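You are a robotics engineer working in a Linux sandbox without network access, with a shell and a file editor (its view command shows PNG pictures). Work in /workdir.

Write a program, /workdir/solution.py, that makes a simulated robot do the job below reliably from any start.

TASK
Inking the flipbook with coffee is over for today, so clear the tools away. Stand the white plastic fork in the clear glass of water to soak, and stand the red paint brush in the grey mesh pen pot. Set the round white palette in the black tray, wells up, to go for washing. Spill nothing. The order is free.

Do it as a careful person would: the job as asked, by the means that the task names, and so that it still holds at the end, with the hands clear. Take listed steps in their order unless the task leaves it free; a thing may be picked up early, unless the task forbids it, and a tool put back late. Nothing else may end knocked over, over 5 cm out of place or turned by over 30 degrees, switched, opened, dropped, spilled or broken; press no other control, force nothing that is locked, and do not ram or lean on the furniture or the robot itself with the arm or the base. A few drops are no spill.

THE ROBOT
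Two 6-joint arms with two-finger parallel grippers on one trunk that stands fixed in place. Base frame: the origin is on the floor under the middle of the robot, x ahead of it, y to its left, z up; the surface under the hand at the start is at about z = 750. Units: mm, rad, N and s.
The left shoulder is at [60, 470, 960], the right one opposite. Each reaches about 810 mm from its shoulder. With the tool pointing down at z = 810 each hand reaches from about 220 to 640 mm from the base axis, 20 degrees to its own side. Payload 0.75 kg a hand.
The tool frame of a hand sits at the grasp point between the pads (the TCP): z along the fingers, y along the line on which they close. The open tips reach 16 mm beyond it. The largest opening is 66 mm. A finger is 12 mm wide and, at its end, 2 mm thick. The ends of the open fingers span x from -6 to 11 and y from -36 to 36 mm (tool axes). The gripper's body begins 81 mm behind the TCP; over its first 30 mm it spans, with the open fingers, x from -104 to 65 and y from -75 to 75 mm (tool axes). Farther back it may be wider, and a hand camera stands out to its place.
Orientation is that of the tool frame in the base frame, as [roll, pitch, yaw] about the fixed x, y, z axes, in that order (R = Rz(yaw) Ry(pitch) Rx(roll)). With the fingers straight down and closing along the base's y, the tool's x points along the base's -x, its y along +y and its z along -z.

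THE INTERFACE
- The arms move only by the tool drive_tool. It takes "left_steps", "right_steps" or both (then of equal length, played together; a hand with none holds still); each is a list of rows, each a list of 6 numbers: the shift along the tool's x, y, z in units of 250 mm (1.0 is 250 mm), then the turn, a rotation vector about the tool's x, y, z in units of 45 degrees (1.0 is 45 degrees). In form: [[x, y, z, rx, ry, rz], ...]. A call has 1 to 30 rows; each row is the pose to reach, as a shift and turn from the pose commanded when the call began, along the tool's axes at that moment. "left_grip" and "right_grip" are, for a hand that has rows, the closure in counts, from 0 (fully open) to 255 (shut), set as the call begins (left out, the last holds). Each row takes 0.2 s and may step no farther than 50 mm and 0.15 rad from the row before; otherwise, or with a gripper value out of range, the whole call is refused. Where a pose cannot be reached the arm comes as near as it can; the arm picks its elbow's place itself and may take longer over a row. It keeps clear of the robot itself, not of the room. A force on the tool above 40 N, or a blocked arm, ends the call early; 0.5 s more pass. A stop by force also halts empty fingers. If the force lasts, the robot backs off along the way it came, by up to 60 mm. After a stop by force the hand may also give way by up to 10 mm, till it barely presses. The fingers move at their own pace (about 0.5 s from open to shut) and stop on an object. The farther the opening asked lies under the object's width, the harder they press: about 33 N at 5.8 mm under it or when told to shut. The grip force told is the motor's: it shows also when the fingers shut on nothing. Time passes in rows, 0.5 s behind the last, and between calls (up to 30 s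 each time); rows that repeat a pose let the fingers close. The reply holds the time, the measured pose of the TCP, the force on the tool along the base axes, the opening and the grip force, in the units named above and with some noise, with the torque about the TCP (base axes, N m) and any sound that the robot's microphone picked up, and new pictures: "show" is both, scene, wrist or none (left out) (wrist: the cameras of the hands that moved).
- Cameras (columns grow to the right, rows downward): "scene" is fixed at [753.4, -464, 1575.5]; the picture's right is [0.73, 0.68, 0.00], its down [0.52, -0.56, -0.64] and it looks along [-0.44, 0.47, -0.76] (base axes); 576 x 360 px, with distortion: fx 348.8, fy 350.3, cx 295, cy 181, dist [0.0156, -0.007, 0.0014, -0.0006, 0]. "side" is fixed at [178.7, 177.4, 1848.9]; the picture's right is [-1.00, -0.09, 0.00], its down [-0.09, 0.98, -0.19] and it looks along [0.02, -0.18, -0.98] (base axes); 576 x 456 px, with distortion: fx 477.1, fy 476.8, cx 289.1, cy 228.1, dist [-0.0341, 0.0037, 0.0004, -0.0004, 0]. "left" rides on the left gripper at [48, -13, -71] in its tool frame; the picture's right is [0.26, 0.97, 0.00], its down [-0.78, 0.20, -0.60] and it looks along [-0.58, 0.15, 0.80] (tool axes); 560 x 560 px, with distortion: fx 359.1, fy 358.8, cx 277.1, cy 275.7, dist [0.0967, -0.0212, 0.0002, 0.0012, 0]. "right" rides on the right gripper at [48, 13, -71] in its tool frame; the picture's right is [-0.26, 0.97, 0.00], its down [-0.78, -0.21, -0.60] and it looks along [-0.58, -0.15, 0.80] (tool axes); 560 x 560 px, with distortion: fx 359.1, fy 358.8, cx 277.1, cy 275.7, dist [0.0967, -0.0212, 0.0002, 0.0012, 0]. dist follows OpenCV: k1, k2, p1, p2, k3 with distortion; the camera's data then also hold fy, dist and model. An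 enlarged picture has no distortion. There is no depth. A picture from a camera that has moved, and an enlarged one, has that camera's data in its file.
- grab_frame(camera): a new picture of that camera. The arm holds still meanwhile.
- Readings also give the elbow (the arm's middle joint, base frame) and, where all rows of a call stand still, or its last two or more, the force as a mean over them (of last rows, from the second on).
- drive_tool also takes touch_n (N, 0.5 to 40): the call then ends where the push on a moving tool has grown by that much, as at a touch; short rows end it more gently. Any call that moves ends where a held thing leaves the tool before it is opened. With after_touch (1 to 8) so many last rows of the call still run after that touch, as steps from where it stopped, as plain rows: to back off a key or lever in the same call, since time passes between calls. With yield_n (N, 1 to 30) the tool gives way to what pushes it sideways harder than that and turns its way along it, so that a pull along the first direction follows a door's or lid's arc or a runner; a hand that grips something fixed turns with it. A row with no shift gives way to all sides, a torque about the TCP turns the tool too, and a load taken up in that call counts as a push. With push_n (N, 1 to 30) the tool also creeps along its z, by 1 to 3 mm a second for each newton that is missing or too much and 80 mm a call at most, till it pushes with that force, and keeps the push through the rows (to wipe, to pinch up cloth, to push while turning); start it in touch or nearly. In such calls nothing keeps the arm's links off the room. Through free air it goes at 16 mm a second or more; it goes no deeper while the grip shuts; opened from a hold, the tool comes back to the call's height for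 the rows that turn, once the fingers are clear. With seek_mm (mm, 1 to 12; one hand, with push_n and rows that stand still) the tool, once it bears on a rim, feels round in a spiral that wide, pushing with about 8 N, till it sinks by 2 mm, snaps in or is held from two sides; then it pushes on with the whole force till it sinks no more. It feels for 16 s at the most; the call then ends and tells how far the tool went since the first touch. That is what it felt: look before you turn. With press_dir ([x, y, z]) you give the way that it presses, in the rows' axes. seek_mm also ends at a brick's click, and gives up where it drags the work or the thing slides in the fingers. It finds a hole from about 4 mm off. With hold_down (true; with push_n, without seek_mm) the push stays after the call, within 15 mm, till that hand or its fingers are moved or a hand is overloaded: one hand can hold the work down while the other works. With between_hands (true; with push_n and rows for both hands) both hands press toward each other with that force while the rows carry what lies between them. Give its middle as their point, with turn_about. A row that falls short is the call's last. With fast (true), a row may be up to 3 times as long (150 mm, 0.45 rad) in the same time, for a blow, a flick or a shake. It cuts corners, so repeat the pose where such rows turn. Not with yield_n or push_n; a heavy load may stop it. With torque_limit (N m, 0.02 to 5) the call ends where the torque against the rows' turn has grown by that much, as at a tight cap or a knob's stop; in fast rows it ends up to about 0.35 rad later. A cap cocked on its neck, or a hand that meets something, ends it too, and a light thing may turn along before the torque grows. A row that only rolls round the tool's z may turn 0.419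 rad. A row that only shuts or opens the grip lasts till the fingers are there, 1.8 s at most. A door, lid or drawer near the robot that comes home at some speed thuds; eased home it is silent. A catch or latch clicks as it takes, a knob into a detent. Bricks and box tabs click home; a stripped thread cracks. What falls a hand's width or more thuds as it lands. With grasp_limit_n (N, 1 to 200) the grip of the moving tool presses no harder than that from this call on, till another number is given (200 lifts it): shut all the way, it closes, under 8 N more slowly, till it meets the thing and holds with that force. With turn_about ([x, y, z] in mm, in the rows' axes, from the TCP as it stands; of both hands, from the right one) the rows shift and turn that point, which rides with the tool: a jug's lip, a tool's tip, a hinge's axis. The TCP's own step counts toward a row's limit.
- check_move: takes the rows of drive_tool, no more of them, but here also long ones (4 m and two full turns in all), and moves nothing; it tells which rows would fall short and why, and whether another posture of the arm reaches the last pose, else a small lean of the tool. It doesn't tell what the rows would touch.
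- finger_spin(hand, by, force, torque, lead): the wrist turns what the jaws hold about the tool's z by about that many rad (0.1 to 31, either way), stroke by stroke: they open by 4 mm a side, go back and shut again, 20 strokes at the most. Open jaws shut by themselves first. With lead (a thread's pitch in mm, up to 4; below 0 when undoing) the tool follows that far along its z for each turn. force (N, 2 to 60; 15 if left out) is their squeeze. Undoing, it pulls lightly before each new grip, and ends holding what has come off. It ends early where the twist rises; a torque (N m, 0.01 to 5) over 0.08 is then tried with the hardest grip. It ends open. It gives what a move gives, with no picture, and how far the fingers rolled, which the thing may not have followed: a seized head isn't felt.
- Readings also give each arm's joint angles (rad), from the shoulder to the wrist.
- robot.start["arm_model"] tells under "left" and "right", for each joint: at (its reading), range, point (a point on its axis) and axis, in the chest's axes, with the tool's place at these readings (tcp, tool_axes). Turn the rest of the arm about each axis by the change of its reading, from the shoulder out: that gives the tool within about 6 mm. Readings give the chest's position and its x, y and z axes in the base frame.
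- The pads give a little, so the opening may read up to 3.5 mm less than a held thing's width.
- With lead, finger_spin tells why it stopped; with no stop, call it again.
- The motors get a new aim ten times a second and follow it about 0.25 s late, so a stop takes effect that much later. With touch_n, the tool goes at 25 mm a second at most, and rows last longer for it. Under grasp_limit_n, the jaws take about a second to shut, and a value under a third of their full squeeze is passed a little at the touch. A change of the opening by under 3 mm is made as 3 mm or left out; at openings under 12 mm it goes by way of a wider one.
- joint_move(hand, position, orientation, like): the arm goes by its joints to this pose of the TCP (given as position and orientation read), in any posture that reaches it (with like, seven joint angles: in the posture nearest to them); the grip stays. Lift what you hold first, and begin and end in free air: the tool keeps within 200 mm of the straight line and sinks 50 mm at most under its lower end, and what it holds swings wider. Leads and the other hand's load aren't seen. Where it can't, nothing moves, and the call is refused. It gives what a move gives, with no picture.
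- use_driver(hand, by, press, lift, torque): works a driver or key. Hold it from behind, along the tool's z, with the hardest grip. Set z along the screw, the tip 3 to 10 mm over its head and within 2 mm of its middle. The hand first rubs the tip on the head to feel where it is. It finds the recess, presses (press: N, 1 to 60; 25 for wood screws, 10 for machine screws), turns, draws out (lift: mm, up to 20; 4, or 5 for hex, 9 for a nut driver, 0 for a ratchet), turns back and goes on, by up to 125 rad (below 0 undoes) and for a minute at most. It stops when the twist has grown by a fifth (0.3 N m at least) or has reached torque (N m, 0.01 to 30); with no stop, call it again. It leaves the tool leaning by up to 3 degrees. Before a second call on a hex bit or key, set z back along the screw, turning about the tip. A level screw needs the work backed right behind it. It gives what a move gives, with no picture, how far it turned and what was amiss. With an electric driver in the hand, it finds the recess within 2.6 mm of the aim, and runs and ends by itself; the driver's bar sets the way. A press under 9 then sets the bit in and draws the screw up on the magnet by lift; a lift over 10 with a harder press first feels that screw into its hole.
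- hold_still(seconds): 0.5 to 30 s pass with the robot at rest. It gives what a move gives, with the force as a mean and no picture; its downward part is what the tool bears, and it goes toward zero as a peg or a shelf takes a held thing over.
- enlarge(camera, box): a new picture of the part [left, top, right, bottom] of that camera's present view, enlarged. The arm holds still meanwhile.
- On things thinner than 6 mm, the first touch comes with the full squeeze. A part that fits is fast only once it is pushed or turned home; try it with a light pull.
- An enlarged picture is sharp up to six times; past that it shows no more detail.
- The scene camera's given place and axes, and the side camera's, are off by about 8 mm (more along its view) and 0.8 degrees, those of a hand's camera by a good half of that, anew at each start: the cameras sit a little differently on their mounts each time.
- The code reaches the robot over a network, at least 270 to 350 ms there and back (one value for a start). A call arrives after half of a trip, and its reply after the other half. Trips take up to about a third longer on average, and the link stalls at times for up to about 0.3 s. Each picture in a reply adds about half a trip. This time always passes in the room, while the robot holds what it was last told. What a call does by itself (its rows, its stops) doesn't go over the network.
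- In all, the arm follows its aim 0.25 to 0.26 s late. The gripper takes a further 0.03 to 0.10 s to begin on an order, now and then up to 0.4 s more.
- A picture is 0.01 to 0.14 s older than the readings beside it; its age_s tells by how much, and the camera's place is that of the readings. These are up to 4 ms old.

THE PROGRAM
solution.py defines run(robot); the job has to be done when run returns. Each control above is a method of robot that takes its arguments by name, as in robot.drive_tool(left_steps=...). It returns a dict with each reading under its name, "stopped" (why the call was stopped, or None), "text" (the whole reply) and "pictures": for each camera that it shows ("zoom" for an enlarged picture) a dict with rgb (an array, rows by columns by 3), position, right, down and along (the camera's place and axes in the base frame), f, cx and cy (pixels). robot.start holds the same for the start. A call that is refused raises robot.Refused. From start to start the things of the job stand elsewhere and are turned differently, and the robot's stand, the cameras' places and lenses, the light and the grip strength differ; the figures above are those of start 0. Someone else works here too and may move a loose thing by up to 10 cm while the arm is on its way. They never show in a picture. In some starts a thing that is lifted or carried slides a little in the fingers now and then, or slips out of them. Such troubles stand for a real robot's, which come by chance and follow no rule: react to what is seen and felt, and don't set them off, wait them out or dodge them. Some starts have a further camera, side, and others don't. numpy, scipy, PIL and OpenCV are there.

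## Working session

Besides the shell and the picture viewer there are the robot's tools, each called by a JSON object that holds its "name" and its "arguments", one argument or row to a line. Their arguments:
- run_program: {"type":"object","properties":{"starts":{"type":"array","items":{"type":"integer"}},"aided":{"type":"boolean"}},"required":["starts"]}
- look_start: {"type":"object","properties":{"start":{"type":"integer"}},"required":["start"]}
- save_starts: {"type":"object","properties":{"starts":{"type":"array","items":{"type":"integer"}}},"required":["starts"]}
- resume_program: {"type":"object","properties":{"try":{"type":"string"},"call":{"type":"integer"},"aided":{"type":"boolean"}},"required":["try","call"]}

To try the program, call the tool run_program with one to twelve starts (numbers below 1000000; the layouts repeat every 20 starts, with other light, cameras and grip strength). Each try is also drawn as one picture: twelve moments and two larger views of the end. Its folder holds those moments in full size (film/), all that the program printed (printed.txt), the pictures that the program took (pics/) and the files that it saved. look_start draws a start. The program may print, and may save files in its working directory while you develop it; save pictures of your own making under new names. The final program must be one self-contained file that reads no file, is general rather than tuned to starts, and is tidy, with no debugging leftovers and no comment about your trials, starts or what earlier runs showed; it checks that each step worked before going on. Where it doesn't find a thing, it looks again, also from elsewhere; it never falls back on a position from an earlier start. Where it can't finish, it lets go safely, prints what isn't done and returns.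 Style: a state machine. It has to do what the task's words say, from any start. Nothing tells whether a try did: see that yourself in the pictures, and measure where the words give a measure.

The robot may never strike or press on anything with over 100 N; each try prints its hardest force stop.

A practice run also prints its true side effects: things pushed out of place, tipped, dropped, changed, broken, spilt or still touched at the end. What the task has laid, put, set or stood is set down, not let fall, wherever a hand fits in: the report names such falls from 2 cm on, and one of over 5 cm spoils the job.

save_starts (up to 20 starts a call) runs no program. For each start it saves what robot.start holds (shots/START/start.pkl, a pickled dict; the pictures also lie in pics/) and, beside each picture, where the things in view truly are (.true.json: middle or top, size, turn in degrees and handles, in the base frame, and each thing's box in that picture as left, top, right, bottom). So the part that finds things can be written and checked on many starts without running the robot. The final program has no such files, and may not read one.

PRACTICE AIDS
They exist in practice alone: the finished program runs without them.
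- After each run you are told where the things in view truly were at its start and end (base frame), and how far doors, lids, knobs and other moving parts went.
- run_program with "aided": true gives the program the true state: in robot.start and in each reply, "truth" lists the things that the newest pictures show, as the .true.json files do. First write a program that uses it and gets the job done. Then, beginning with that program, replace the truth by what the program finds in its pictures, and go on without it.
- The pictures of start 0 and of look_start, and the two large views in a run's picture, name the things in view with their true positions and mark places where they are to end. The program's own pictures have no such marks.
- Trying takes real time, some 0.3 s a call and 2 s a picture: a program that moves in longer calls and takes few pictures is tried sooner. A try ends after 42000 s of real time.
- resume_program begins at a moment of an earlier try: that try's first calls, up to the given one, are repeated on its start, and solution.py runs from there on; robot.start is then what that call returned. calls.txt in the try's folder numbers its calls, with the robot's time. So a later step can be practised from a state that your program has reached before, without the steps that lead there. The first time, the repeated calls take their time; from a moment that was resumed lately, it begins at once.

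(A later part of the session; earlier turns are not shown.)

View /tmp/g111.png

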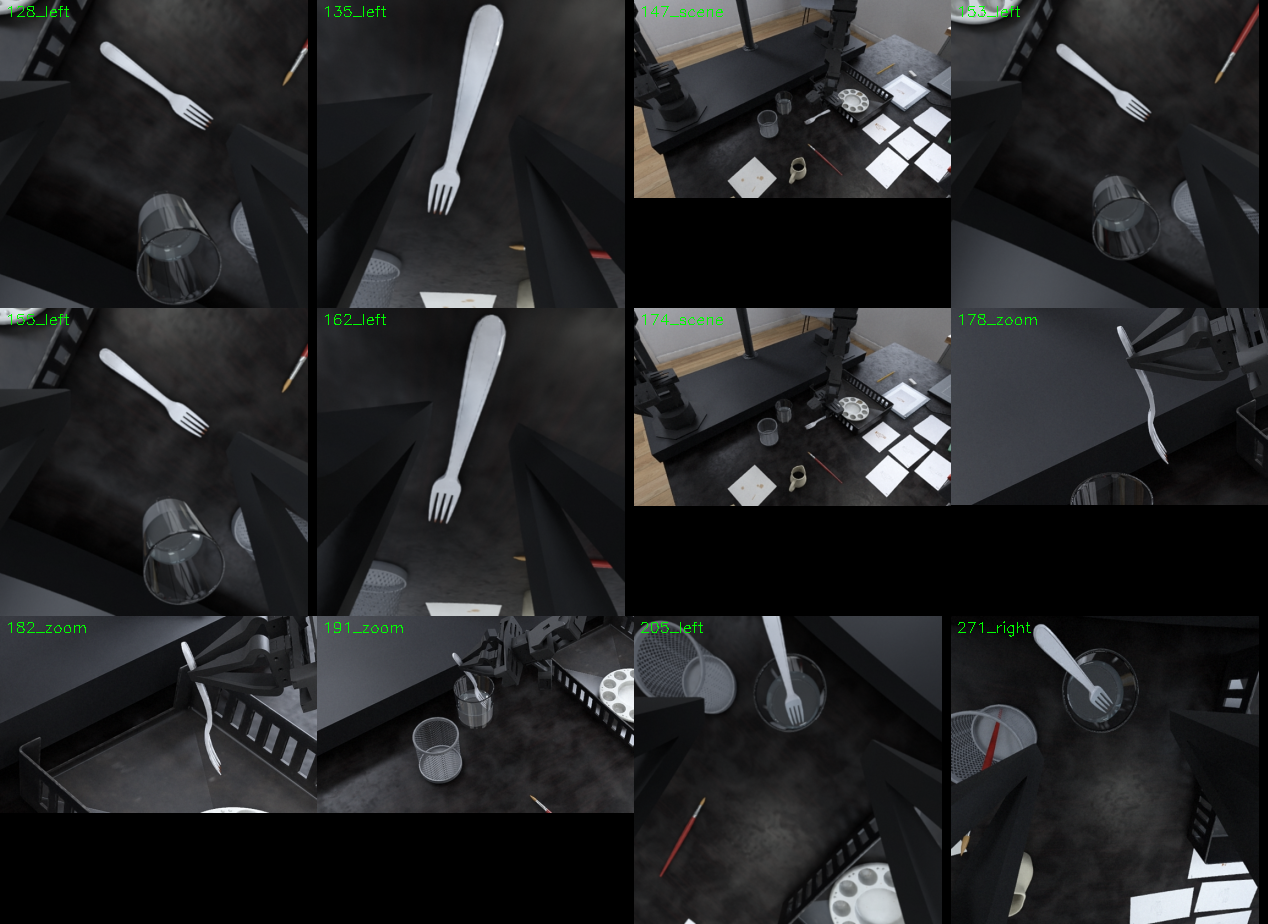

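{"name": "run_program", "arguments": {
  "starts": [112,113,114,115,116,117,118,119,130,135,144,150],
  "aided": false
}}

```text
start 112: the program ran to its end; ended at 693 s after 250 calls; force stops 0; side effects: none; picture: runs/032_start112/film.png
truly, at the start (base frame, mm): stained plastic fork middle [445.0, -70.0, 756.0], turned -94.0 degrees; rinsing glass middle [294.0, -48.0, 796.0], turned -39.0 degrees; paint palette middle [605.0, -53.0, 757.0], turned 20.0 degrees; card tray top [420.0, 210.0, 754.0], turned -90.0 degrees; paint brush middle [440.0, -297.0, 753.0], turned -72.0 degrees; pen pot middle [232.0, -213.0, 799.0], turned -60.0 degrees; card tray middle [420.0, 210.0, 782.0], turned -90.0 degrees; small coffee jug middle [610.0, -260.0, 790.0], turned -65.0 degrees; paper napkin middle [520.0, -400.0, 750.0], its own corners [[443.0, -350.0, 750.0], [470.0, -477.0, 750.0], [597.0, -450.0, 751.0], [570.0, -323.0, 751.0]], 100% lying open
truly, at the end (base frame, mm): stained plastic fork middle [283.0, -33.0, 821.0], turned 119.0 degrees; rinsing glass middle [294.0, -48.0, 796.0], turned -39.0 degrees; paint palette middle [470.0, 213.0, 761.0], turned 81.0 degrees; card tray top [420.0, 210.0, 754.0], turned -90.0 degrees; paint brush middle [224.0, -195.0, 831.0], turned -55.0 degrees; pen pot middle [232.0, -213.0, 799.0], turned -60.0 degrees; pencil middle [400.0, 562.0, 754.0], turned -90.0 degrees; paper napkin middle [520.0, -400.0, 750.0], its own corners [[443.0, -350.0, 750.0], [470.0, -477.0, 750.0], [597.0, -450.0, 751.0], [570.0, -323.0, 751.0]], 100% lying open; card tray middle [420.0, 210.0, 783.0], turned -90.0 degrees; half-inked card middle [570.0, 450.0, 759.0], its own corners [[522.0, 526.0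, 759.0], [522.0, 374.0, 759.0], [618.0, 374.0, 759.0], [618.0, 526.0, 759.0]], 100% lying open; eraser middle [520.0, 640.0, 755.0], turned -20.0 degrees
truly, parts that move: desk fan vanes turns from 0 (shut) to 180 (open) degrees: 0 at the start, 0 to 0 on the way, 0 at the end; dial turns from 0 (shut) to 355 (open) degrees: 0 at the start, 0 to 0 on the way, 0 at the end; desk fan speed dial turns from 0 (shut) to 120 (open) degrees: 0 at the start, 0 to 0 on the way, 0 at the end; light pad power key slides from 0 (shut) to 2 (open) mm: -0 at the start, -0 to -0 on the way, -0 at the end
The fork is in the glass.
The brush is in the pot.
The palette is in the tray.

start 113: the program ran to its end; ended at 798 s after 277 calls; force stops 0; side effects: none; picture: runs/032_start113/film.png
truly, at the start (base frame, mm): stained plastic fork middle [431.0, -28.0, 756.0], turned 121.0 degrees; rinsing glass middle [302.0, -68.0, 796.0], turned 163.0 degrees; paint palette middle [597.0, -33.0, 757.0], turned -92.0 degrees; card tray top [370.0, 210.0, 754.0], turned -90.0 degrees; paint brush middle [389.0, -246.0, 753.0], turned 180.0 degrees; pen pot middle [225.0, -198.0, 799.0], turned -16.0 degrees; card tray middle [370.0, 210.0, 782.0], turned -90.0 degrees; small coffee jug middle [560.0, -260.0, 790.0], turned -65.0 degrees
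truly, at the end (base frame, mm): stained plastic fork middle [300.0, -86.0, 820.0], turned -101.0 degrees; rinsing glass middle [302.0, -68.0, 796.0], turned 163.0 degrees; paint palette middle [344.0, 208.0, 761.0], turned -139.0 degrees; card tray top [370.0, 210.0, 754.0], turned -90.0 degrees; paint brush middle [206.0, -193.0, 830.0], turned -26.0 degrees; pen pot middle [225.0, -198.0, 799.0], turned -16.0 degrees; pencil middle [350.0, 562.0, 754.0], turned -90.0 degrees; paper napkin middle [470.0, -400.0, 750.0], its own corners [[393.0, -350.0, 750.0], [420.0, -477.0, 750.0], [547.0, -450.0, 751.0], [520.0, -323.0, 751.0]], 100% lying open; half-inked card middle [520.0, 450.0, 759.0], its own corners [[472.0, 526.0, 759.0], [472.0, 374.0, 759.0], [568.0, 374.0, 759.0], [568.0, 526.0, 759.0]], 100% lying open; light pad middle [525.0, 470.0, 754.0], turned -90.0 degrees; eraser middle [470.0, 640.0, 755.0], turned -20.0 degrees; card tray middle [370.0, 210.0, 783.0], turned -90.0 degrees; wrapped pack of cards middle [560.0, -540.0, 762.0], turned -10.0 degrees
truly, parts that move: light pad power key slides from 0 (shut) to 2 (open) mm: -0 at the start, -0 to -0 on the way, -0 at the end; desk fan vanes turns from 0 (shut) to 180 (open) degrees: 0 at the start, 0 to 0 on the way, 0 at the end; dial turns from 0 (shut) to 355 (open) degrees: 0 at the start, 0 to 0 on the way, 0 at the end; desk fan speed dial turns from 0 (shut) to 120 (open) degrees: 0 at the start, 0 to 0 on the way, 0 at the end; green clip tab turns from 0 (shut) to 32 (open) degrees: -0 at the start, -0 to -0 on the way, -0 at the end; key lamp switch turns from -8 (shut) to 8 (open) degrees: 8 at the start, 8 to 8 on the way, 8 at the end
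In 'approach': the brush is not under the hand.
The fork is in the glass.
The brush is in the pot.
The palette is in the tray.

start 114: the program ran to its end; ended at 1153 s after 347 calls; force stops 0; side effects: none; picture: runs/032_start114/film.png
truly, at the start (base frame, mm): stained plastic fork middle [381.0, -45.0, 756.0], turned -85.0 degrees; rinsing glass middle [270.0, -62.0, 796.0], turned 13.0 degrees; paint palette middle [573.0, -37.0, 757.0], turned -97.0 degrees; card tray top [370.0, 210.0, 754.0], turned -90.0 degrees; paint brush middle [479.0, -240.0, 753.0], turned -97.0 degrees; pen pot middle [298.0, -202.0, 799.0], turned -73.0 degrees; card tray middle [370.0, 210.0, 782.0], turned -90.0 degrees; small coffee jug middle [560.0, -260.0, 790.0], turned -65.0 degrees; paper napkin middle [470.0, -400.0, 750.0], its own corners [[393.0, -350.0, 750.0], [420.0, -477.0, 750.0], [547.0, -450.0, 751.0], [520.0, -323.0, 751.0]], 100% lying open
truly, at the end (base frame, mm): stained plastic fork middle [253.0, -55.0, 821.0], turned 150.0 degrees; rinsing glass middle [270.0, -62.0, 796.0], turned 13.0 degrees; paint palette middle [418.0, 208.0, 761.0], turned -26.0 degrees; card tray top [370.0, 210.0, 754.0], turned -90.0 degrees; paint brush middle [280.0, -194.0, 830.0], turned -15.0 degrees; pen pot middle [298.0, -202.0, 799.0], turned -73.0 degrees; pencil middle [350.0, 562.0, 754.0], turned -90.0 degrees; paper napkin middle [470.0, -400.0, 750.0], its own corners [[393.0, -350.0, 750.0], [420.0, -477.0, 750.0], [547.0, -450.0, 751.0], [520.0, -323.0, 751.0]], 100% lying open; half-inked card middle [520.0, 450.0, 759.0], its own corners [[472.0, 526.0, 759.0], [472.0, 374.0, 759.0], [568.0, 374.0, 759.0], [568.0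, 526.0, 759.0]], 100% lying open; light pad middle [525.0, 470.0, 754.0], turned -90.0 degrees; card tray middle [370.0, 210.0, 783.0], turned -90.0 degrees; wrapped pack of cards middle [560.0, -540.0, 762.0], turned -10.0 degrees
truly, parts that move: light pad power key slides from 0 (shut) to 2 (open) mm: -0 at the start, -0 to -0 on the way, -0 at the end; desk fan vanes turns from 0 (shut) to 180 (open) degrees: 0 at the start, 0 to 0 on the way, 0 at the end; dial turns from 0 (shut) to 355 (open) degrees: 0 at the start, 0 to 0 on the way, 0 at the end; desk fan speed dial turns from 0 (shut) to 120 (open) degrees: 0 at the start, 0 to 0 on the way, 0 at the end
In 'approach': the fork is not under the hand.
In 'lay_aside': the right arm stopped: stopped in row 7 (right hand): the held thing left the tool; the commanded pose is now the measured one.
The fork is in the glass.
The brush is in the pot.
The palette is in the tray.

start 115: the program ran to its end; ended at 640 s after 225 calls; force stops 0; side effects: none; picture: runs/032_start115/film.png
truly, at the start (base frame, mm): stained plastic fork middle [404.0, 79.0, 756.0], turned -142.0 degrees; rinsing glass middle [246.0, 89.0, 796.0], turned 102.0 degrees; paint palette middle [592.0, 65.0, 757.0], turned 81.0 degrees; card tray top [370.0, 310.0, 754.0], turned -90.0 degrees; paint brush middle [382.0, -159.0, 753.0], turned -102.0 degrees; pen pot middle [266.0, -173.0, 799.0], turned -149.0 degrees; card tray middle [370.0, 310.0, 782.0], turned -90.0 degrees; small coffee jug middle [560.0, -160.0, 790.0], turned -65.0 degrees; paper napkin middle [470.0, -300.0, 750.0], its own corners [[393.0, -250.0, 750.0], [420.0, -377.0, 750.0], [547.0, -350.0, 751.0], [520.0, -223.0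, 751.0]], 100% lying open
truly, at the end (base frame, mm): stained plastic fork middle [228.0, 84.0, 820.0], turned -161.0 degrees; rinsing glass middle [246.0, 89.0, 796.0], turned 102.0 degrees; paint palette middle [419.0, 296.0, 761.0], turned 59.0 degrees; card tray top [370.0, 310.0, 754.0], turned -90.0 degrees; paint brush middle [257.0, -156.0, 830.0], turned -52.0 degrees; pen pot middle [266.0, -173.0, 799.0], turned -149.0 degrees; card tray middle [370.0, 310.0, 783.0], turned -90.0 degrees; pencil middle [350.0, 662.0, 754.0], turned -90.0 degrees; half-inked card middle [520.0, 550.0, 759.0], its own corners [[472.0, 626.0, 759.0], [472.0, 474.0, 759.0], [568.0, 474.0, 759.0], [568.0, 626.0, 759.0]], 100% lying open; paper napkin middle [470.0, -300.0, 750.0], its own corners [[393.0, -250.0, 750.0], [420.0, -377.0, 750.0], [547.0, -350.0, 751.0], [520.0, -223.0, 751.0]], 100% lying open; light pad middle [525.0, 570.0, 754.0], turned -90.0 degrees; wrapped pack of cards middle [560.0, -440.0, 762.0], turned -10.0 degrees
truly, parts that move: desk fan vanes turns from 0 (shut) to 180 (open) degrees: 0 at the start, 0 to 0 on the way, 0 at the end; light pad power key slides from 0 (shut) to 2 (open) mm: -0 at the start, -0 to -0 on the way, -0 at the end; desk fan speed dial turns from 0 (shut) to 120 (open) degrees: 0 at the start, 0 to 0 on the way, 0 at the end; key lamp switch turns from -8 (shut) to 8 (open) degrees: 8 at the start, 8 to 8 on the way, 8 at the end; dial turns from 0 (shut) to 355 (open) degrees: 0 at the start, 0 to 0 on the way, 0 at the end
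The fork is in the glass.
The brush is in the pot.
The palette is in the tray.

start 116: the program ran to its end; ended at 863 s after 294 calls; force stops 0; side effects: none; picture: runs/032_start116/film.png
truly, at the start (base frame, mm): stained plastic fork middle [447.0, 79.0, 756.0], turned -96.0 degrees; rinsing glass middle [234.0, 92.0, 796.0], turned 162.0 degrees; paint palette middle [606.0, 53.0, 757.0], turned -86.0 degrees; card tray top [420.0, 310.0, 754.0], turned -90.0 degrees; paint brush middle [438.0, -235.0, 753.0], turned -128.0 degrees; pen pot middle [349.0, -64.0, 799.0], turned -159.0 degrees; card tray middle [420.0, 310.0, 782.0], turned -90.0 degrees
truly, at the end (base frame, mm): stained plastic fork middle [217.0, 86.0, 820.0], turned -162.0 degrees; rinsing glass middle [234.0, 92.0, 796.0], turned 162.0 degrees; paint palette middle [471.0, 309.0, 761.0], turned -96.0 degrees; card tray top [420.0, 310.0, 754.0], turned -90.0 degrees; paint brush middle [341.0, -46.0, 830.0], turned -71.0 degrees; pen pot middle [349.0, -64.0, 799.0], turned -159.0 degrees; card tray middle [420.0, 310.0, 783.0], turned -90.0 degrees; pencil middle [400.0, 662.0, 754.0], turned -90.0 degrees
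truly, parts that move: desk fan vanes turns from 0 (shut) to 180 (open) degrees: 0 at the start, 0 to 0 on the way, 0 at the end; key lamp switch turns from -8 (shut) to 8 (open) degrees: 8 at the start, 8 to 8 on the way, 8 at the end; dial turns from 0 (shut) to 355 (open) degrees: 0 at the start, 0 to 0 on the way, 0 at the end; desk fan speed dial turns from 0 (shut) to 120 (open) degrees: 0 at the start, 0 to 0 on the way, 0 at the end; light pad power key slides from 0 (shut) to 2 (open) mm: -0 at the start, -0 to -0 on the way, -0 at the end
In 'approach': the fork is not under the hand.
The fork is in the glass.
The brush is in the pot.
The palette is in the tray.

start 117: the program ran to its end; ended at 614 s after 216 calls; force stops 0; side effects: none; picture: runs/032_start117/film.png
truly, at the start (base frame, mm): stained plastic fork middle [463.0, -311.0, 756.0], turned -92.0 degrees; rinsing glass middle [278.0, -108.0, 796.0], turned -20.0 degrees; paint palette middle [617.0, -197.0, 757.0], turned -91.0 degrees; card tray top [420.0, 110.0, 754.0], turned -90.0 degrees; paint brush middle [516.0, -331.0, 753.0], turned -91.0 degrees; pen pot middle [242.0, -337.0, 799.0], turned -129.0 degrees; card tray middle [420.0, 110.0, 782.0], turned -90.0 degrees; paper napkin middle [520.0, -500.0, 750.0], its own corners [[443.0, -450.0, 750.0], [470.0, -577.0, 750.0], [597.0, -550.0, 751.0], [570.0, -423.0, 751.0]], 100% lying open; small coffee jug middle [610.0, -360.0, 790.0], turned -65.0 degrees; wrapped pack of cards middle [610.0, -640.0, 762.0], turned -10.0 degrees
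truly, at the end (base frame, mm): stained plastic fork middle [296.0, -107.0, 820.0], turned -1.0 degrees; rinsing glass middle [278.0, -108.0, 796.0], turned -20.0 degrees; paint palette middle [398.0, 94.0, 761.0], turned -53.0 degrees; card tray top [420.0, 110.0, 754.0], turned -90.0 degrees; paint brush middle [226.0, -325.0, 831.0], turned -46.0 degrees; pen pot middle [242.0, -337.0, 799.0], turned -129.0 degrees; pencil middle [400.0, 462.0, 754.0], turned -90.0 degrees; eraser middle [520.0, 540.0, 755.0], turned -20.0 degrees; paper napkin middle [520.0, -500.0, 750.0], its own corners [[443.0, -450.0, 750.0], [470.0, -577.0, 750.0], [597.0, -550.0, 751.0], [570.0, -423.0, 751.0]], 100% lying open
truly, parts that move: key lamp switch turns from -8 (shut) to 8 (open) degrees: 8 at the start, 8 to 8 on the way, 8 at the end; desk fan vanes turns from 0 (shut) to 180 (open) degrees: 0 at the start, 0 to 0 on the way, 0 at the end; dial turns from 0 (shut) to 355 (open) degrees: 0 at the start, 0 to 0 on the way, 0 at the end; desk fan speed dial turns from 0 (shut) to 120 (open) degrees: 0 at the start, 0 to 0 on the way, 0 at the end; light pad power key slides from 0 (shut) to 2 (open) mm: -0 at the start, -0 to -0 on the way, -0 at the end
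The fork is in the glass.
The brush is in the pot.
The palette is in the tray.

start 118: the program ran to its end; ended at 752 s after 267 calls; force stops 0; side effects: none; picture: runs/032_start118/film.png
truly, at the start (base frame, mm): stained plastic fork middle [495.0, 27.0, 756.0], turned -58.0 degrees; rinsing glass middle [390.0, 72.0, 796.0], turned -92.0 degrees; paint palette middle [640.0, 196.0, 757.0], turned -90.0 degrees; card tray top [420.0, 410.0, 754.0], turned -90.0 degrees; paint brush middle [431.0, -93.0, 753.0], turned 174.0 degrees; pen pot middle [279.0, -82.0, 799.0], turned 170.0 degrees; paper napkin middle [520.0, -200.0, 750.0], its own corners [[443.0, -150.0, 750.0], [470.0, -277.0, 750.0], [597.0, -250.0, 751.0], [570.0, -123.0, 751.0]], 100% lying open; small coffee jug middle [610.0, -60.0, 790.0], turned -65.0 degrees
truly, at the end (base frame, mm): stained plastic fork middle [408.0, 73.0, 820.0], turned 0.0 degrees; rinsing glass middle [390.0, 72.0, 796.0], turned -92.0 degrees; paint palette middle [470.0, 403.0, 761.0], turned -128.0 degrees; card tray top [420.0, 410.0, 754.0], turned -90.0 degrees; paint brush middle [273.0, -64.0, 830.0], turned -68.0 degrees; pen pot middle [279.0, -82.0, 799.0], turned 170.0 degrees; card tray middle [420.0, 410.0, 783.0], turned -90.0 degrees; mug middle [570.0, -700.0, 957.0], turned 110.0 degrees
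truly, parts that move: desk fan vanes turns from 0 (shut) to 180 (open) degrees: 0 at the start, 0 to 0 on the way, 0 at the end; desk fan speed dial turns from 0 (shut) to 120 (open) degrees: 0 at the start, 0 to 0 on the way, 0 at the end; dial turns from 0 (shut) to 355 (open) degrees: 0 at the start, 0 to 0 on the way, 0 at the end; light pad power key slides from 0 (shut) to 2 (open) mm: -0 at the start, -0 to -0 on the way, -0 at the end
The fork is in the glass.
The brush is in the pot.
The palette is in the tray.

start 119: the program ran to its end; ended at 623 s after 224 calls; force stops 0; side effects: none; picture: runs/032_start119/film.png
truly, at the start (base frame, mm): stained plastic fork middle [468.0, -147.0, 756.0], turned -93.0 degrees; rinsing glass middle [345.0, 64.0, 796.0], turned 85.0 degrees; paint palette middle [590.0, 45.0, 757.0], turned -90.0 degrees; card tray top [370.0, 260.0, 754.0], turned -90.0 degrees; paint brush middle [400.0, -183.0, 753.0], turned -91.0 degrees; pen pot middle [265.0, -127.0, 799.0], turned -83.0 degrees; card tray middle [370.0, 260.0, 782.0], turned -90.0 degrees; small coffee jug middle [560.0, -210.0, 790.0], turned -65.0 degrees; finished card middle [606.0, 237.0, 750.0], its own corners [[557.0, 313.0, 750.0], [558.0, 161.0, 750.0], [655.0, 161.0, 750.0], [653.0, 314.0, 750.0]], 100% lying open; paper napkin middle [470.0, -350.0, 750.0], its own corners [[393.0, -300.0, 750.0], [420.0, -427.0, 750.0], [547.0, -400.0, 751.0], [520.0, -273.0, 751.0]], 100% lying open
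truly, at the end (base frame, mm): stained plastic fork middle [361.0, 73.0, 820.0], turned 20.0 degrees; rinsing glass middle [345.0, 64.0, 796.0], turned 85.0 degrees; paint palette middle [347.0, 258.0, 761.0], turned 71.0 degrees; card tray top [370.0, 260.0, 754.0], turned -90.0 degrees; paint brush middle [247.0, -121.0, 830.0], turned -25.0 degrees; pen pot middle [265.0, -127.0, 799.0], turned -83.0 degrees; pencil middle [350.0, 612.0, 754.0], turned -90.0 degrees; card tray middle [370.0, 260.0, 783.0], turned -90.0 degrees; paper napkin middle [470.0, -350.0, 750.0], its own corners [[393.0, -300.0, 750.0], [420.0, -427.0, 750.0], [547.0, -400.0, 751.0], [520.0, -273.0, 751.0]], 100% lying open; half-inked card middle [520.0, 500.0, 759.0], its own corners [[472.0, 576.0, 759.0], [472.0, 424.0, 759.0], [568.0, 424.0, 759.0], [568.0, 576.0, 759.0]], 100% lying open; light pad middle [525.0, 520.0, 754.0], turned -90.0 degrees; wrapped pack of cards middle [560.0, -490.0, 762.0], turned -10.0 degrees; eraser middle [470.0, 690.0, 755.0], turned -20.0 degrees
truly, parts that move: light pad power key slides from 0 (shut) to 2 (open) mm: -0 at the start, -0 to -0 on the way, -0 at the end; desk fan vanes turns from 0 (shut) to 180 (open) degrees: 0 at the start, 0 to 0 on the way, 0 at the end; key lamp switch turns from -8 (shut) to 8 (open) degrees: 8 at the start, 8 to 8 on the way, 8 at the end; dial turns from 0 (shut) to 355 (open) degrees: 0 at the start, 0 to 0 on the way, 0 at the end; desk fan speed dial turns from 0 (shut) to 120 (open) degrees: 0 at the start, 0 to 0 on the way, 0 at the end
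The fork is in the glass.
The brush is in the pot.
The palette is in the tray.

start 130: the program ran to its end; ended at 955 s after 334 calls; force stops 0; side effects: none; picture: runs/032_start130/film.png
truly, at the start (base frame, mm): stained plastic fork middle [490.0, -34.0, 756.0], turned 79.0 degrees; rinsing glass middle [387.0, -30.0, 796.0], turned -53.0 degrees; paint palette middle [621.0, -91.0, 757.0], turned -92.0 degrees; card tray top [420.0, 210.0, 754.0], turned -90.0 degrees; paint brush middle [508.0, -282.0, 753.0], turned -89.0 degrees; pen pot middle [272.0, -264.0, 799.0], turned 141.0 degrees; card tray middle [420.0, 210.0, 782.0], turned -90.0 degrees; small coffee jug middle [610.0, -260.0, 790.0], turned -65.0 degrees; paper napkin middle [520.0, -400.0, 750.0], its own corners [[443.0, -350.0, 750.0], [470.0, -477.0, 750.0], [597.0, -450.0, 751.0], [570.0, -323.0, 751.0]], 100% lying open
truly, at the end (base frame, mm): stained plastic fork middle [380.0, -13.0, 820.0], turned 109.0 degrees; rinsing glass middle [387.0, -30.0, 796.0], turned -53.0 degrees; paint palette middle [444.0, 208.0, 761.0], turned 57.0 degrees; card tray top [420.0, 210.0, 754.0], turned -90.0 degrees; paint brush middle [256.0, -252.0, 830.0], turned -44.0 degrees; pen pot middle [272.0, -264.0, 799.0], turned 141.0 degrees; paper napkin middle [520.0, -400.0, 750.0], its own corners [[443.0, -350.0, 750.0], [470.0, -477.0, 750.0], [597.0, -450.0, 751.0], [570.0, -323.0, 751.0]], 100% lying open; card tray middle [420.0, 210.0, 783.0], turned -90.0 degrees; half-inked card middle [570.0, 450.0, 759.0], its own corners [[522.0, 526.0, 759.0], [522.0, 374.0, 759.0], [618.0, 374.0, 759.0], [618.0, 526.0, 759.0]], 100% lying open
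truly, parts that move: desk fan vanes turns from 0 (shut) to 180 (open) degrees: 0 at the start, 0 to 0 on the way, 0 at the end; dial turns from 0 (shut) to 355 (open) degrees: 0 at the start, 0 to 0 on the way, 0 at the end; desk fan speed dial turns from 0 (shut) to 120 (open) degrees: 0 at the start, 0 to 0 on the way, 0 at the end; key lamp switch turns from -8 (shut) to 8 (open) degrees: 8 at the start, 8 to 8 on the way, 8 at the end; light pad power key slides from 0 (shut) to 2 (open) mm: -0 at the start, -0 to -0 on the way, -0 at the end
In 'approach': the palette is not under the hand.
The fork is in the glass.
The brush is in the pot.
The palette is in the tray.

start 135: the program ran to its end; ended at 582 s after 202 calls; force stops 0; side effects: none; picture: runs/032_start135/film.png
truly, at the start (base frame, mm): stained plastic fork middle [404.0, 80.0, 756.0], turned -142.0 degrees; rinsing glass middle [246.0, 89.0, 796.0], turned 102.0 degrees; paint palette middle [592.0, 65.0, 757.0], turned 81.0 degrees; card tray top [370.0, 310.0, 754.0], turned -90.0 degrees; paint brush middle [382.0, -158.0, 753.0], turned -102.0 degrees; pen pot middle [266.0, -173.0, 799.0], turned -149.0 degrees; small coffee jug middle [560.0, -160.0, 790.0], turned -65.0 degrees; paper napkin middle [470.0, -300.0, 750.0], its own corners [[393.0, -250.0, 750.0], [420.0, -377.0, 750.0], [547.0, -350.0, 751.0], [520.0, -223.0, 751.0]], 100% lying open; card tray middle [370.0, 310.0, 782.0], turned -90.0 degrees
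truly, at the end (base frame, mm): stained plastic fork middle [228.0, 84.0, 820.0], turned -161.0 degrees; rinsing glass middle [246.0, 89.0, 796.0], turned 102.0 degrees; paint palette middle [419.0, 310.0, 761.0], turned 70.0 degrees; card tray top [370.0, 310.0, 754.0], turned -90.0 degrees; paint brush middle [268.0, -153.0, 831.0], turned -80.0 degrees; pen pot middle [266.0, -173.0, 799.0], turned -149.0 degrees; card tray middle [370.0, 310.0, 783.0], turned -90.0 degrees; pencil middle [350.0, 662.0, 754.0], turned -90.0 degrees; half-inked card middle [520.0, 550.0, 759.0], its own corners [[472.0, 626.0, 759.0], [472.0, 474.0, 759.0], [568.0, 474.0, 759.0], [568.0, 626.0, 759.0]], 100% lying open; paper napkin middle [470.0, -300.0, 750.0], its own corners [[393.0, -250.0, 750.0], [420.0, -377.0, 750.0], [547.0, -350.0, 751.0], [520.0, -223.0, 751.0]], 100% lying open; light pad middle [525.0, 570.0, 754.0], turned -90.0 degrees; wrapped pack of cards middle [560.0, -440.0, 762.0], turned -10.0 degrees
truly, parts that move: light pad power key slides from 0 (shut) to 2 (open) mm: -0 at the start, -0 to -0 on the way, -0 at the end; desk fan vanes turns from 0 (shut) to 180 (open) degrees: 0 at the start, 0 to 0 on the way, 0 at the end; desk fan speed dial turns from 0 (shut) to 120 (open) degrees: 0 at the start, 0 to 0 on the way, 0 at the end; key lamp switch turns from -8 (shut) to 8 (open) degrees: 8 at the start, 8 to 8 on the way, 8 at the end; dial turns from 0 (shut) to 355 (open) degrees: 0 at the start, 0 to 0 on the way, 0 at the end
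The fork is in the glass.
The brush is in the pot.
The palette is in the tray.

start 144: the program ran to its end; ended at 737 s after 261 calls; force stops 0; side effects: none; picture: runs/032_start144/film.png
truly, at the start (base frame, mm): stained plastic fork middle [430.0, -126.0, 756.0], turned -90.0 degrees; rinsing glass middle [327.0, -38.0, 796.0], turned 36.0 degrees; paint palette middle [553.0, -57.0, 757.0], turned -77.0 degrees; card tray top [370.0, 210.0, 754.0], turned -90.0 degrees; paint brush middle [470.0, -263.0, 753.0], turned -90.0 degrees; pen pot middle [261.0, -216.0, 799.0], turned 118.0 degrees; small coffee jug middle [560.0, -260.0, 790.0], turned -65.0 degrees; paper napkin middle [470.0, -400.0, 750.0], its own corners [[393.0, -350.0, 750.0], [420.0, -477.0, 750.0], [547.0, -450.0, 751.0], [520.0, -323.0, 751.0]], 100% lying open; card tray middle [370.0, 210.0, 782.0], turned -90.0 degrees; desk fan vanes middle [753.0, -508.0, 1015.0], turned to 0.0 degrees (shut 0.0, open 180.0); wrapped pack of cards middle [560.0, -540.0, 762.0], turned -10.0 degrees; finished card middle [606.0, 187.0, 750.0], its own corners [[557.0, 263.0, 750.0], [558.0, 111.0, 750.0], [655.0, 111.0, 750.0], [653.0, 264.0, 750.0]], 100% lying open; desk fan speed dial middle [739.0, -483.0, 797.0], turned to 0.0 degrees (shut 0.0, open 120.0); desk fan middle [772.0, -544.0, 949.0], turned -152.0 degrees
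truly, at the end (base frame, mm): stained plastic fork middle [311.0, -28.0, 821.0], turned 140.0 degrees; rinsing glass middle [327.0, -38.0, 796.0], turned 36.0 degrees; paint palette middle [418.0, 210.0, 761.0], turned -43.0 degrees; card tray top [370.0, 210.0, 754.0], turned -90.0 degrees; paint brush middle [253.0, -198.0, 830.0], turned -54.0 degrees; pen pot middle [261.0, -216.0, 799.0], turned 118.0 degrees; pencil middle [350.0, 562.0, 754.0], turned -90.0 degrees; paper napkin middle [470.0, -400.0, 750.0], its own corners [[393.0, -350.0, 750.0], [420.0, -477.0, 750.0], [547.0, -450.0, 751.0], [520.0, -323.0, 751.0]], 100% lying open; half-inked card middle [520.0, 450.0, 759.0], its own corners [[472.0, 526.0, 759.0], [472.0, 374.0, 759.0], [568.0, 374.0, 759.0], [568.0, 526.0, 759.0]], 100% lying open; light pad middle [525.0, 470.0, 754.0], turned -90.0 degrees; eraser middle [470.0, 640.0, 755.0], turned -20.0 degrees; card tray middle [370.0, 210.0, 783.0], turned -90.0 degrees; wrapped pack of cards middle [560.0, -540.0, 762.0], turned -10.0 degrees
truly, parts that move: desk fan vanes turns from 0 (shut) to 180 (open) degrees: 0 at the start, 0 to 0 on the way, 0 at the end; desk fan speed dial turns from 0 (shut) to 120 (open) degrees: 0 at the start, 0 to 0 on the way, 0 at the end; light pad power key slides from 0 (shut) to 2 (open) mm: -0 at the start, -0 to -0 on the way, -0 at the end; key lamp switch turns from -8 (shut) to 8 (open) degrees: 8 at the start, 8 to 8 on the way, 8 at the end; dial turns from 0 (shut) to 355 (open) degrees: 0 at the start, 0 to 0 on the way, 0 at the end
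In 'approach': the fork is not under the hand.
The fork is in the glass.
The brush is in the pot.
The palette is in the tray.

start 150: the program ran to its end; ended at 786 s after 290 calls; force stops 0; side effects: none; picture: runs/032_start150/film.png
truly, at the start (base frame, mm): stained plastic fork middle [490.0, -34.0, 756.0], turned 79.0 degrees; rinsing glass middle [387.0, -30.0, 796.0], turned -53.0 degrees; paint palette middle [621.0, -91.0, 757.0], turned -92.0 degrees; card tray top [420.0, 210.0, 754.0], turned -90.0 degrees; paint brush middle [508.0, -282.0, 753.0], turned -89.0 degrees; pen pot middle [272.0, -264.0, 799.0], turned 141.0 degrees; card tray middle [420.0, 210.0, 782.0], turned -90.0 degrees; small coffee jug middle [610.0, -260.0, 790.0], turned -65.0 degrees; finished card middle [656.0, 187.0, 750.0], its own corners [[607.0, 263.0, 750.0], [608.0, 111.0, 750.0], [705.0, 111.0, 750.0], [703.0, 264.0, 750.0]], 100% lying open; paper napkin middle [520.0, -400.0, 750.0], its own corners [[443.0, -350.0, 750.0], [470.0, -477.0, 750.0], [597.0, -450.0, 751.0], [570.0, -323.0, 751.0]], 100% lying open
truly, at the end (base frame, mm): stained plastic fork middle [388.0, -12.0, 820.0], turned 89.0 degrees; rinsing glass middle [387.0, -30.0, 796.0], turned -53.0 degrees; paint palette middle [447.0, 206.0, 761.0], turned 88.0 degrees; card tray top [420.0, 210.0, 754.0], turned -90.0 degrees; paint brush middle [263.0, -247.0, 830.0], turned -70.0 degrees; pen pot middle [272.0, -264.0, 799.0], turned 141.0 degrees; pencil middle [400.0, 562.0, 754.0], turned -90.0 degrees; paper napkin middle [520.0, -400.0, 750.0], its own corners [[443.0, -350.0, 750.0], [470.0, -477.0, 750.0], [597.0, -450.0, 751.0], [570.0, -323.0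, 751.0]], 100% lying open; eraser middle [520.0, 640.0, 755.0], turned -20.0 degrees; card tray middle [420.0, 210.0, 783.0], turned -90.0 degrees; half-inked card middle [570.0, 450.0, 759.0], its own corners [[522.0, 526.0, 759.0], [522.0, 374.0, 759.0], [618.0, 374.0, 759.0], [618.0, 526.0, 759.0]], 100% lying open
truly, parts that move: desk fan vanes turns from 0 (shut) to 180 (open) degrees: 0 at the start, 0 to 0 on the way, 0 at the end; dial turns from 0 (shut) to 355 (open) degrees: 0 at the start, 0 to 0 on the way, 0 at the end; desk fan speed dial turns from 0 (shut) to 120 (open) degrees: 0 at the start, 0 to 0 on the way, 0 at the end; light pad power key slides from 0 (shut) to 2 (open) mm: -0 at the start, -0 to -0 on the way, -0 at the end; key lamp switch turns from -8 (shut) to 8 (open) degrees: 8 at the start, 8 to 8 on the way, 8 at the end
The fork is in the glass.
The brush is in the pot.
The palette is in the tray.
```

```bash
cd /workdir
cat > /tmp/ends.py <<'E'
import cv2,glob,sys,numpy as np,os
for run in ('031','032'):
    ims=[]
    for d in sorted(glob.glob(f'/workdir/runs/{run}_start*')):
        f=sorted(glob.glob(d+'/film/11_*.png'))[0]
        im=cv2.imread(f); h,w=im.shape[:2]
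        im=im[int(.12*h):int(.88*h),int(.2*w):int(.95*w)]
        im=cv2.resize(im,(520,330),interpolation=cv2.INTER_CUBIC)
        im=(255*(im/255.)**0.7).astype(np.uint8)
        cv2.putText(im,d.split('start')[-1],(5,20),0,0.7,(0,255,0),2)
        ims.append(im)
    cv2.imwrite(f'/tmp/ends_{run}.png',np.vstack([np.hstack(ims[i:i+3]) for i in range(0,12,3)]))
E
python /tmp/ends.py; cmp solution.py runs/032_start150/solution.py && cmp solution.py runs/031_start100/solution.py && echo identical
grep -n -i "truth\|pickle\|open(\|imwrite\|np.save\|debug\|trial\|aided\|sleep\|start [0-9]\|run [0-9]" solution.py; grep -n "^import\|^from\|print(" solution.py; sed -n 1,30p solution.py
```

```text
identical
9:from collections import namedtuple
10:from copy import copy
12:import cv2
13:import numpy as np
14:from scipy.optimize import least_squares
15:from scipy.spatial.transform import Rotation
1395:                print(f"In '{state.__name__}': {trouble}.")
1643:            print(f"The {name} is not in the {HOMES[name]}.")
1787:                print(f"The {name} is in the {home}.")
1789:                print(f"Not done: the {name} has not been put in the {home}.")
"""Clear the inking tools away: the fork into the glass, the brush into the pen pot, the palette into the tray.

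Things are found by matching their outlines in the pictures, roughly from the room's cameras and then closely from a
hand's. Each is taken so that the same hold serves to put it away, or else is first laid where that is possible. The
state machine (class Job, at the end) checks each step by sight or feel, and looks again where one has failed.

Lengths are in mm and angles in rad, in the robot's base frame unless it says otherwise.
"""
from collections import namedtuple
from copy import copy

import cv2
import numpy as np
from scipy.optimize import least_squares
from scipy.spatial.transform import Rotation

TABLE = 750.0
UP = np.array([0.0, 0.0, 1.0])
SIDES = ("left", "right")
WIDE_OPEN = 66.0
EMPTY = 1.2  # fingers that shut farther than this hold nothing
LOOSE = 4.0  # a stick that is pinched thinner than this may swing between the pads


class Trouble(Exception):
    """A step did not go as planned."""


# ---------------------------------------------------------------- geometry
```

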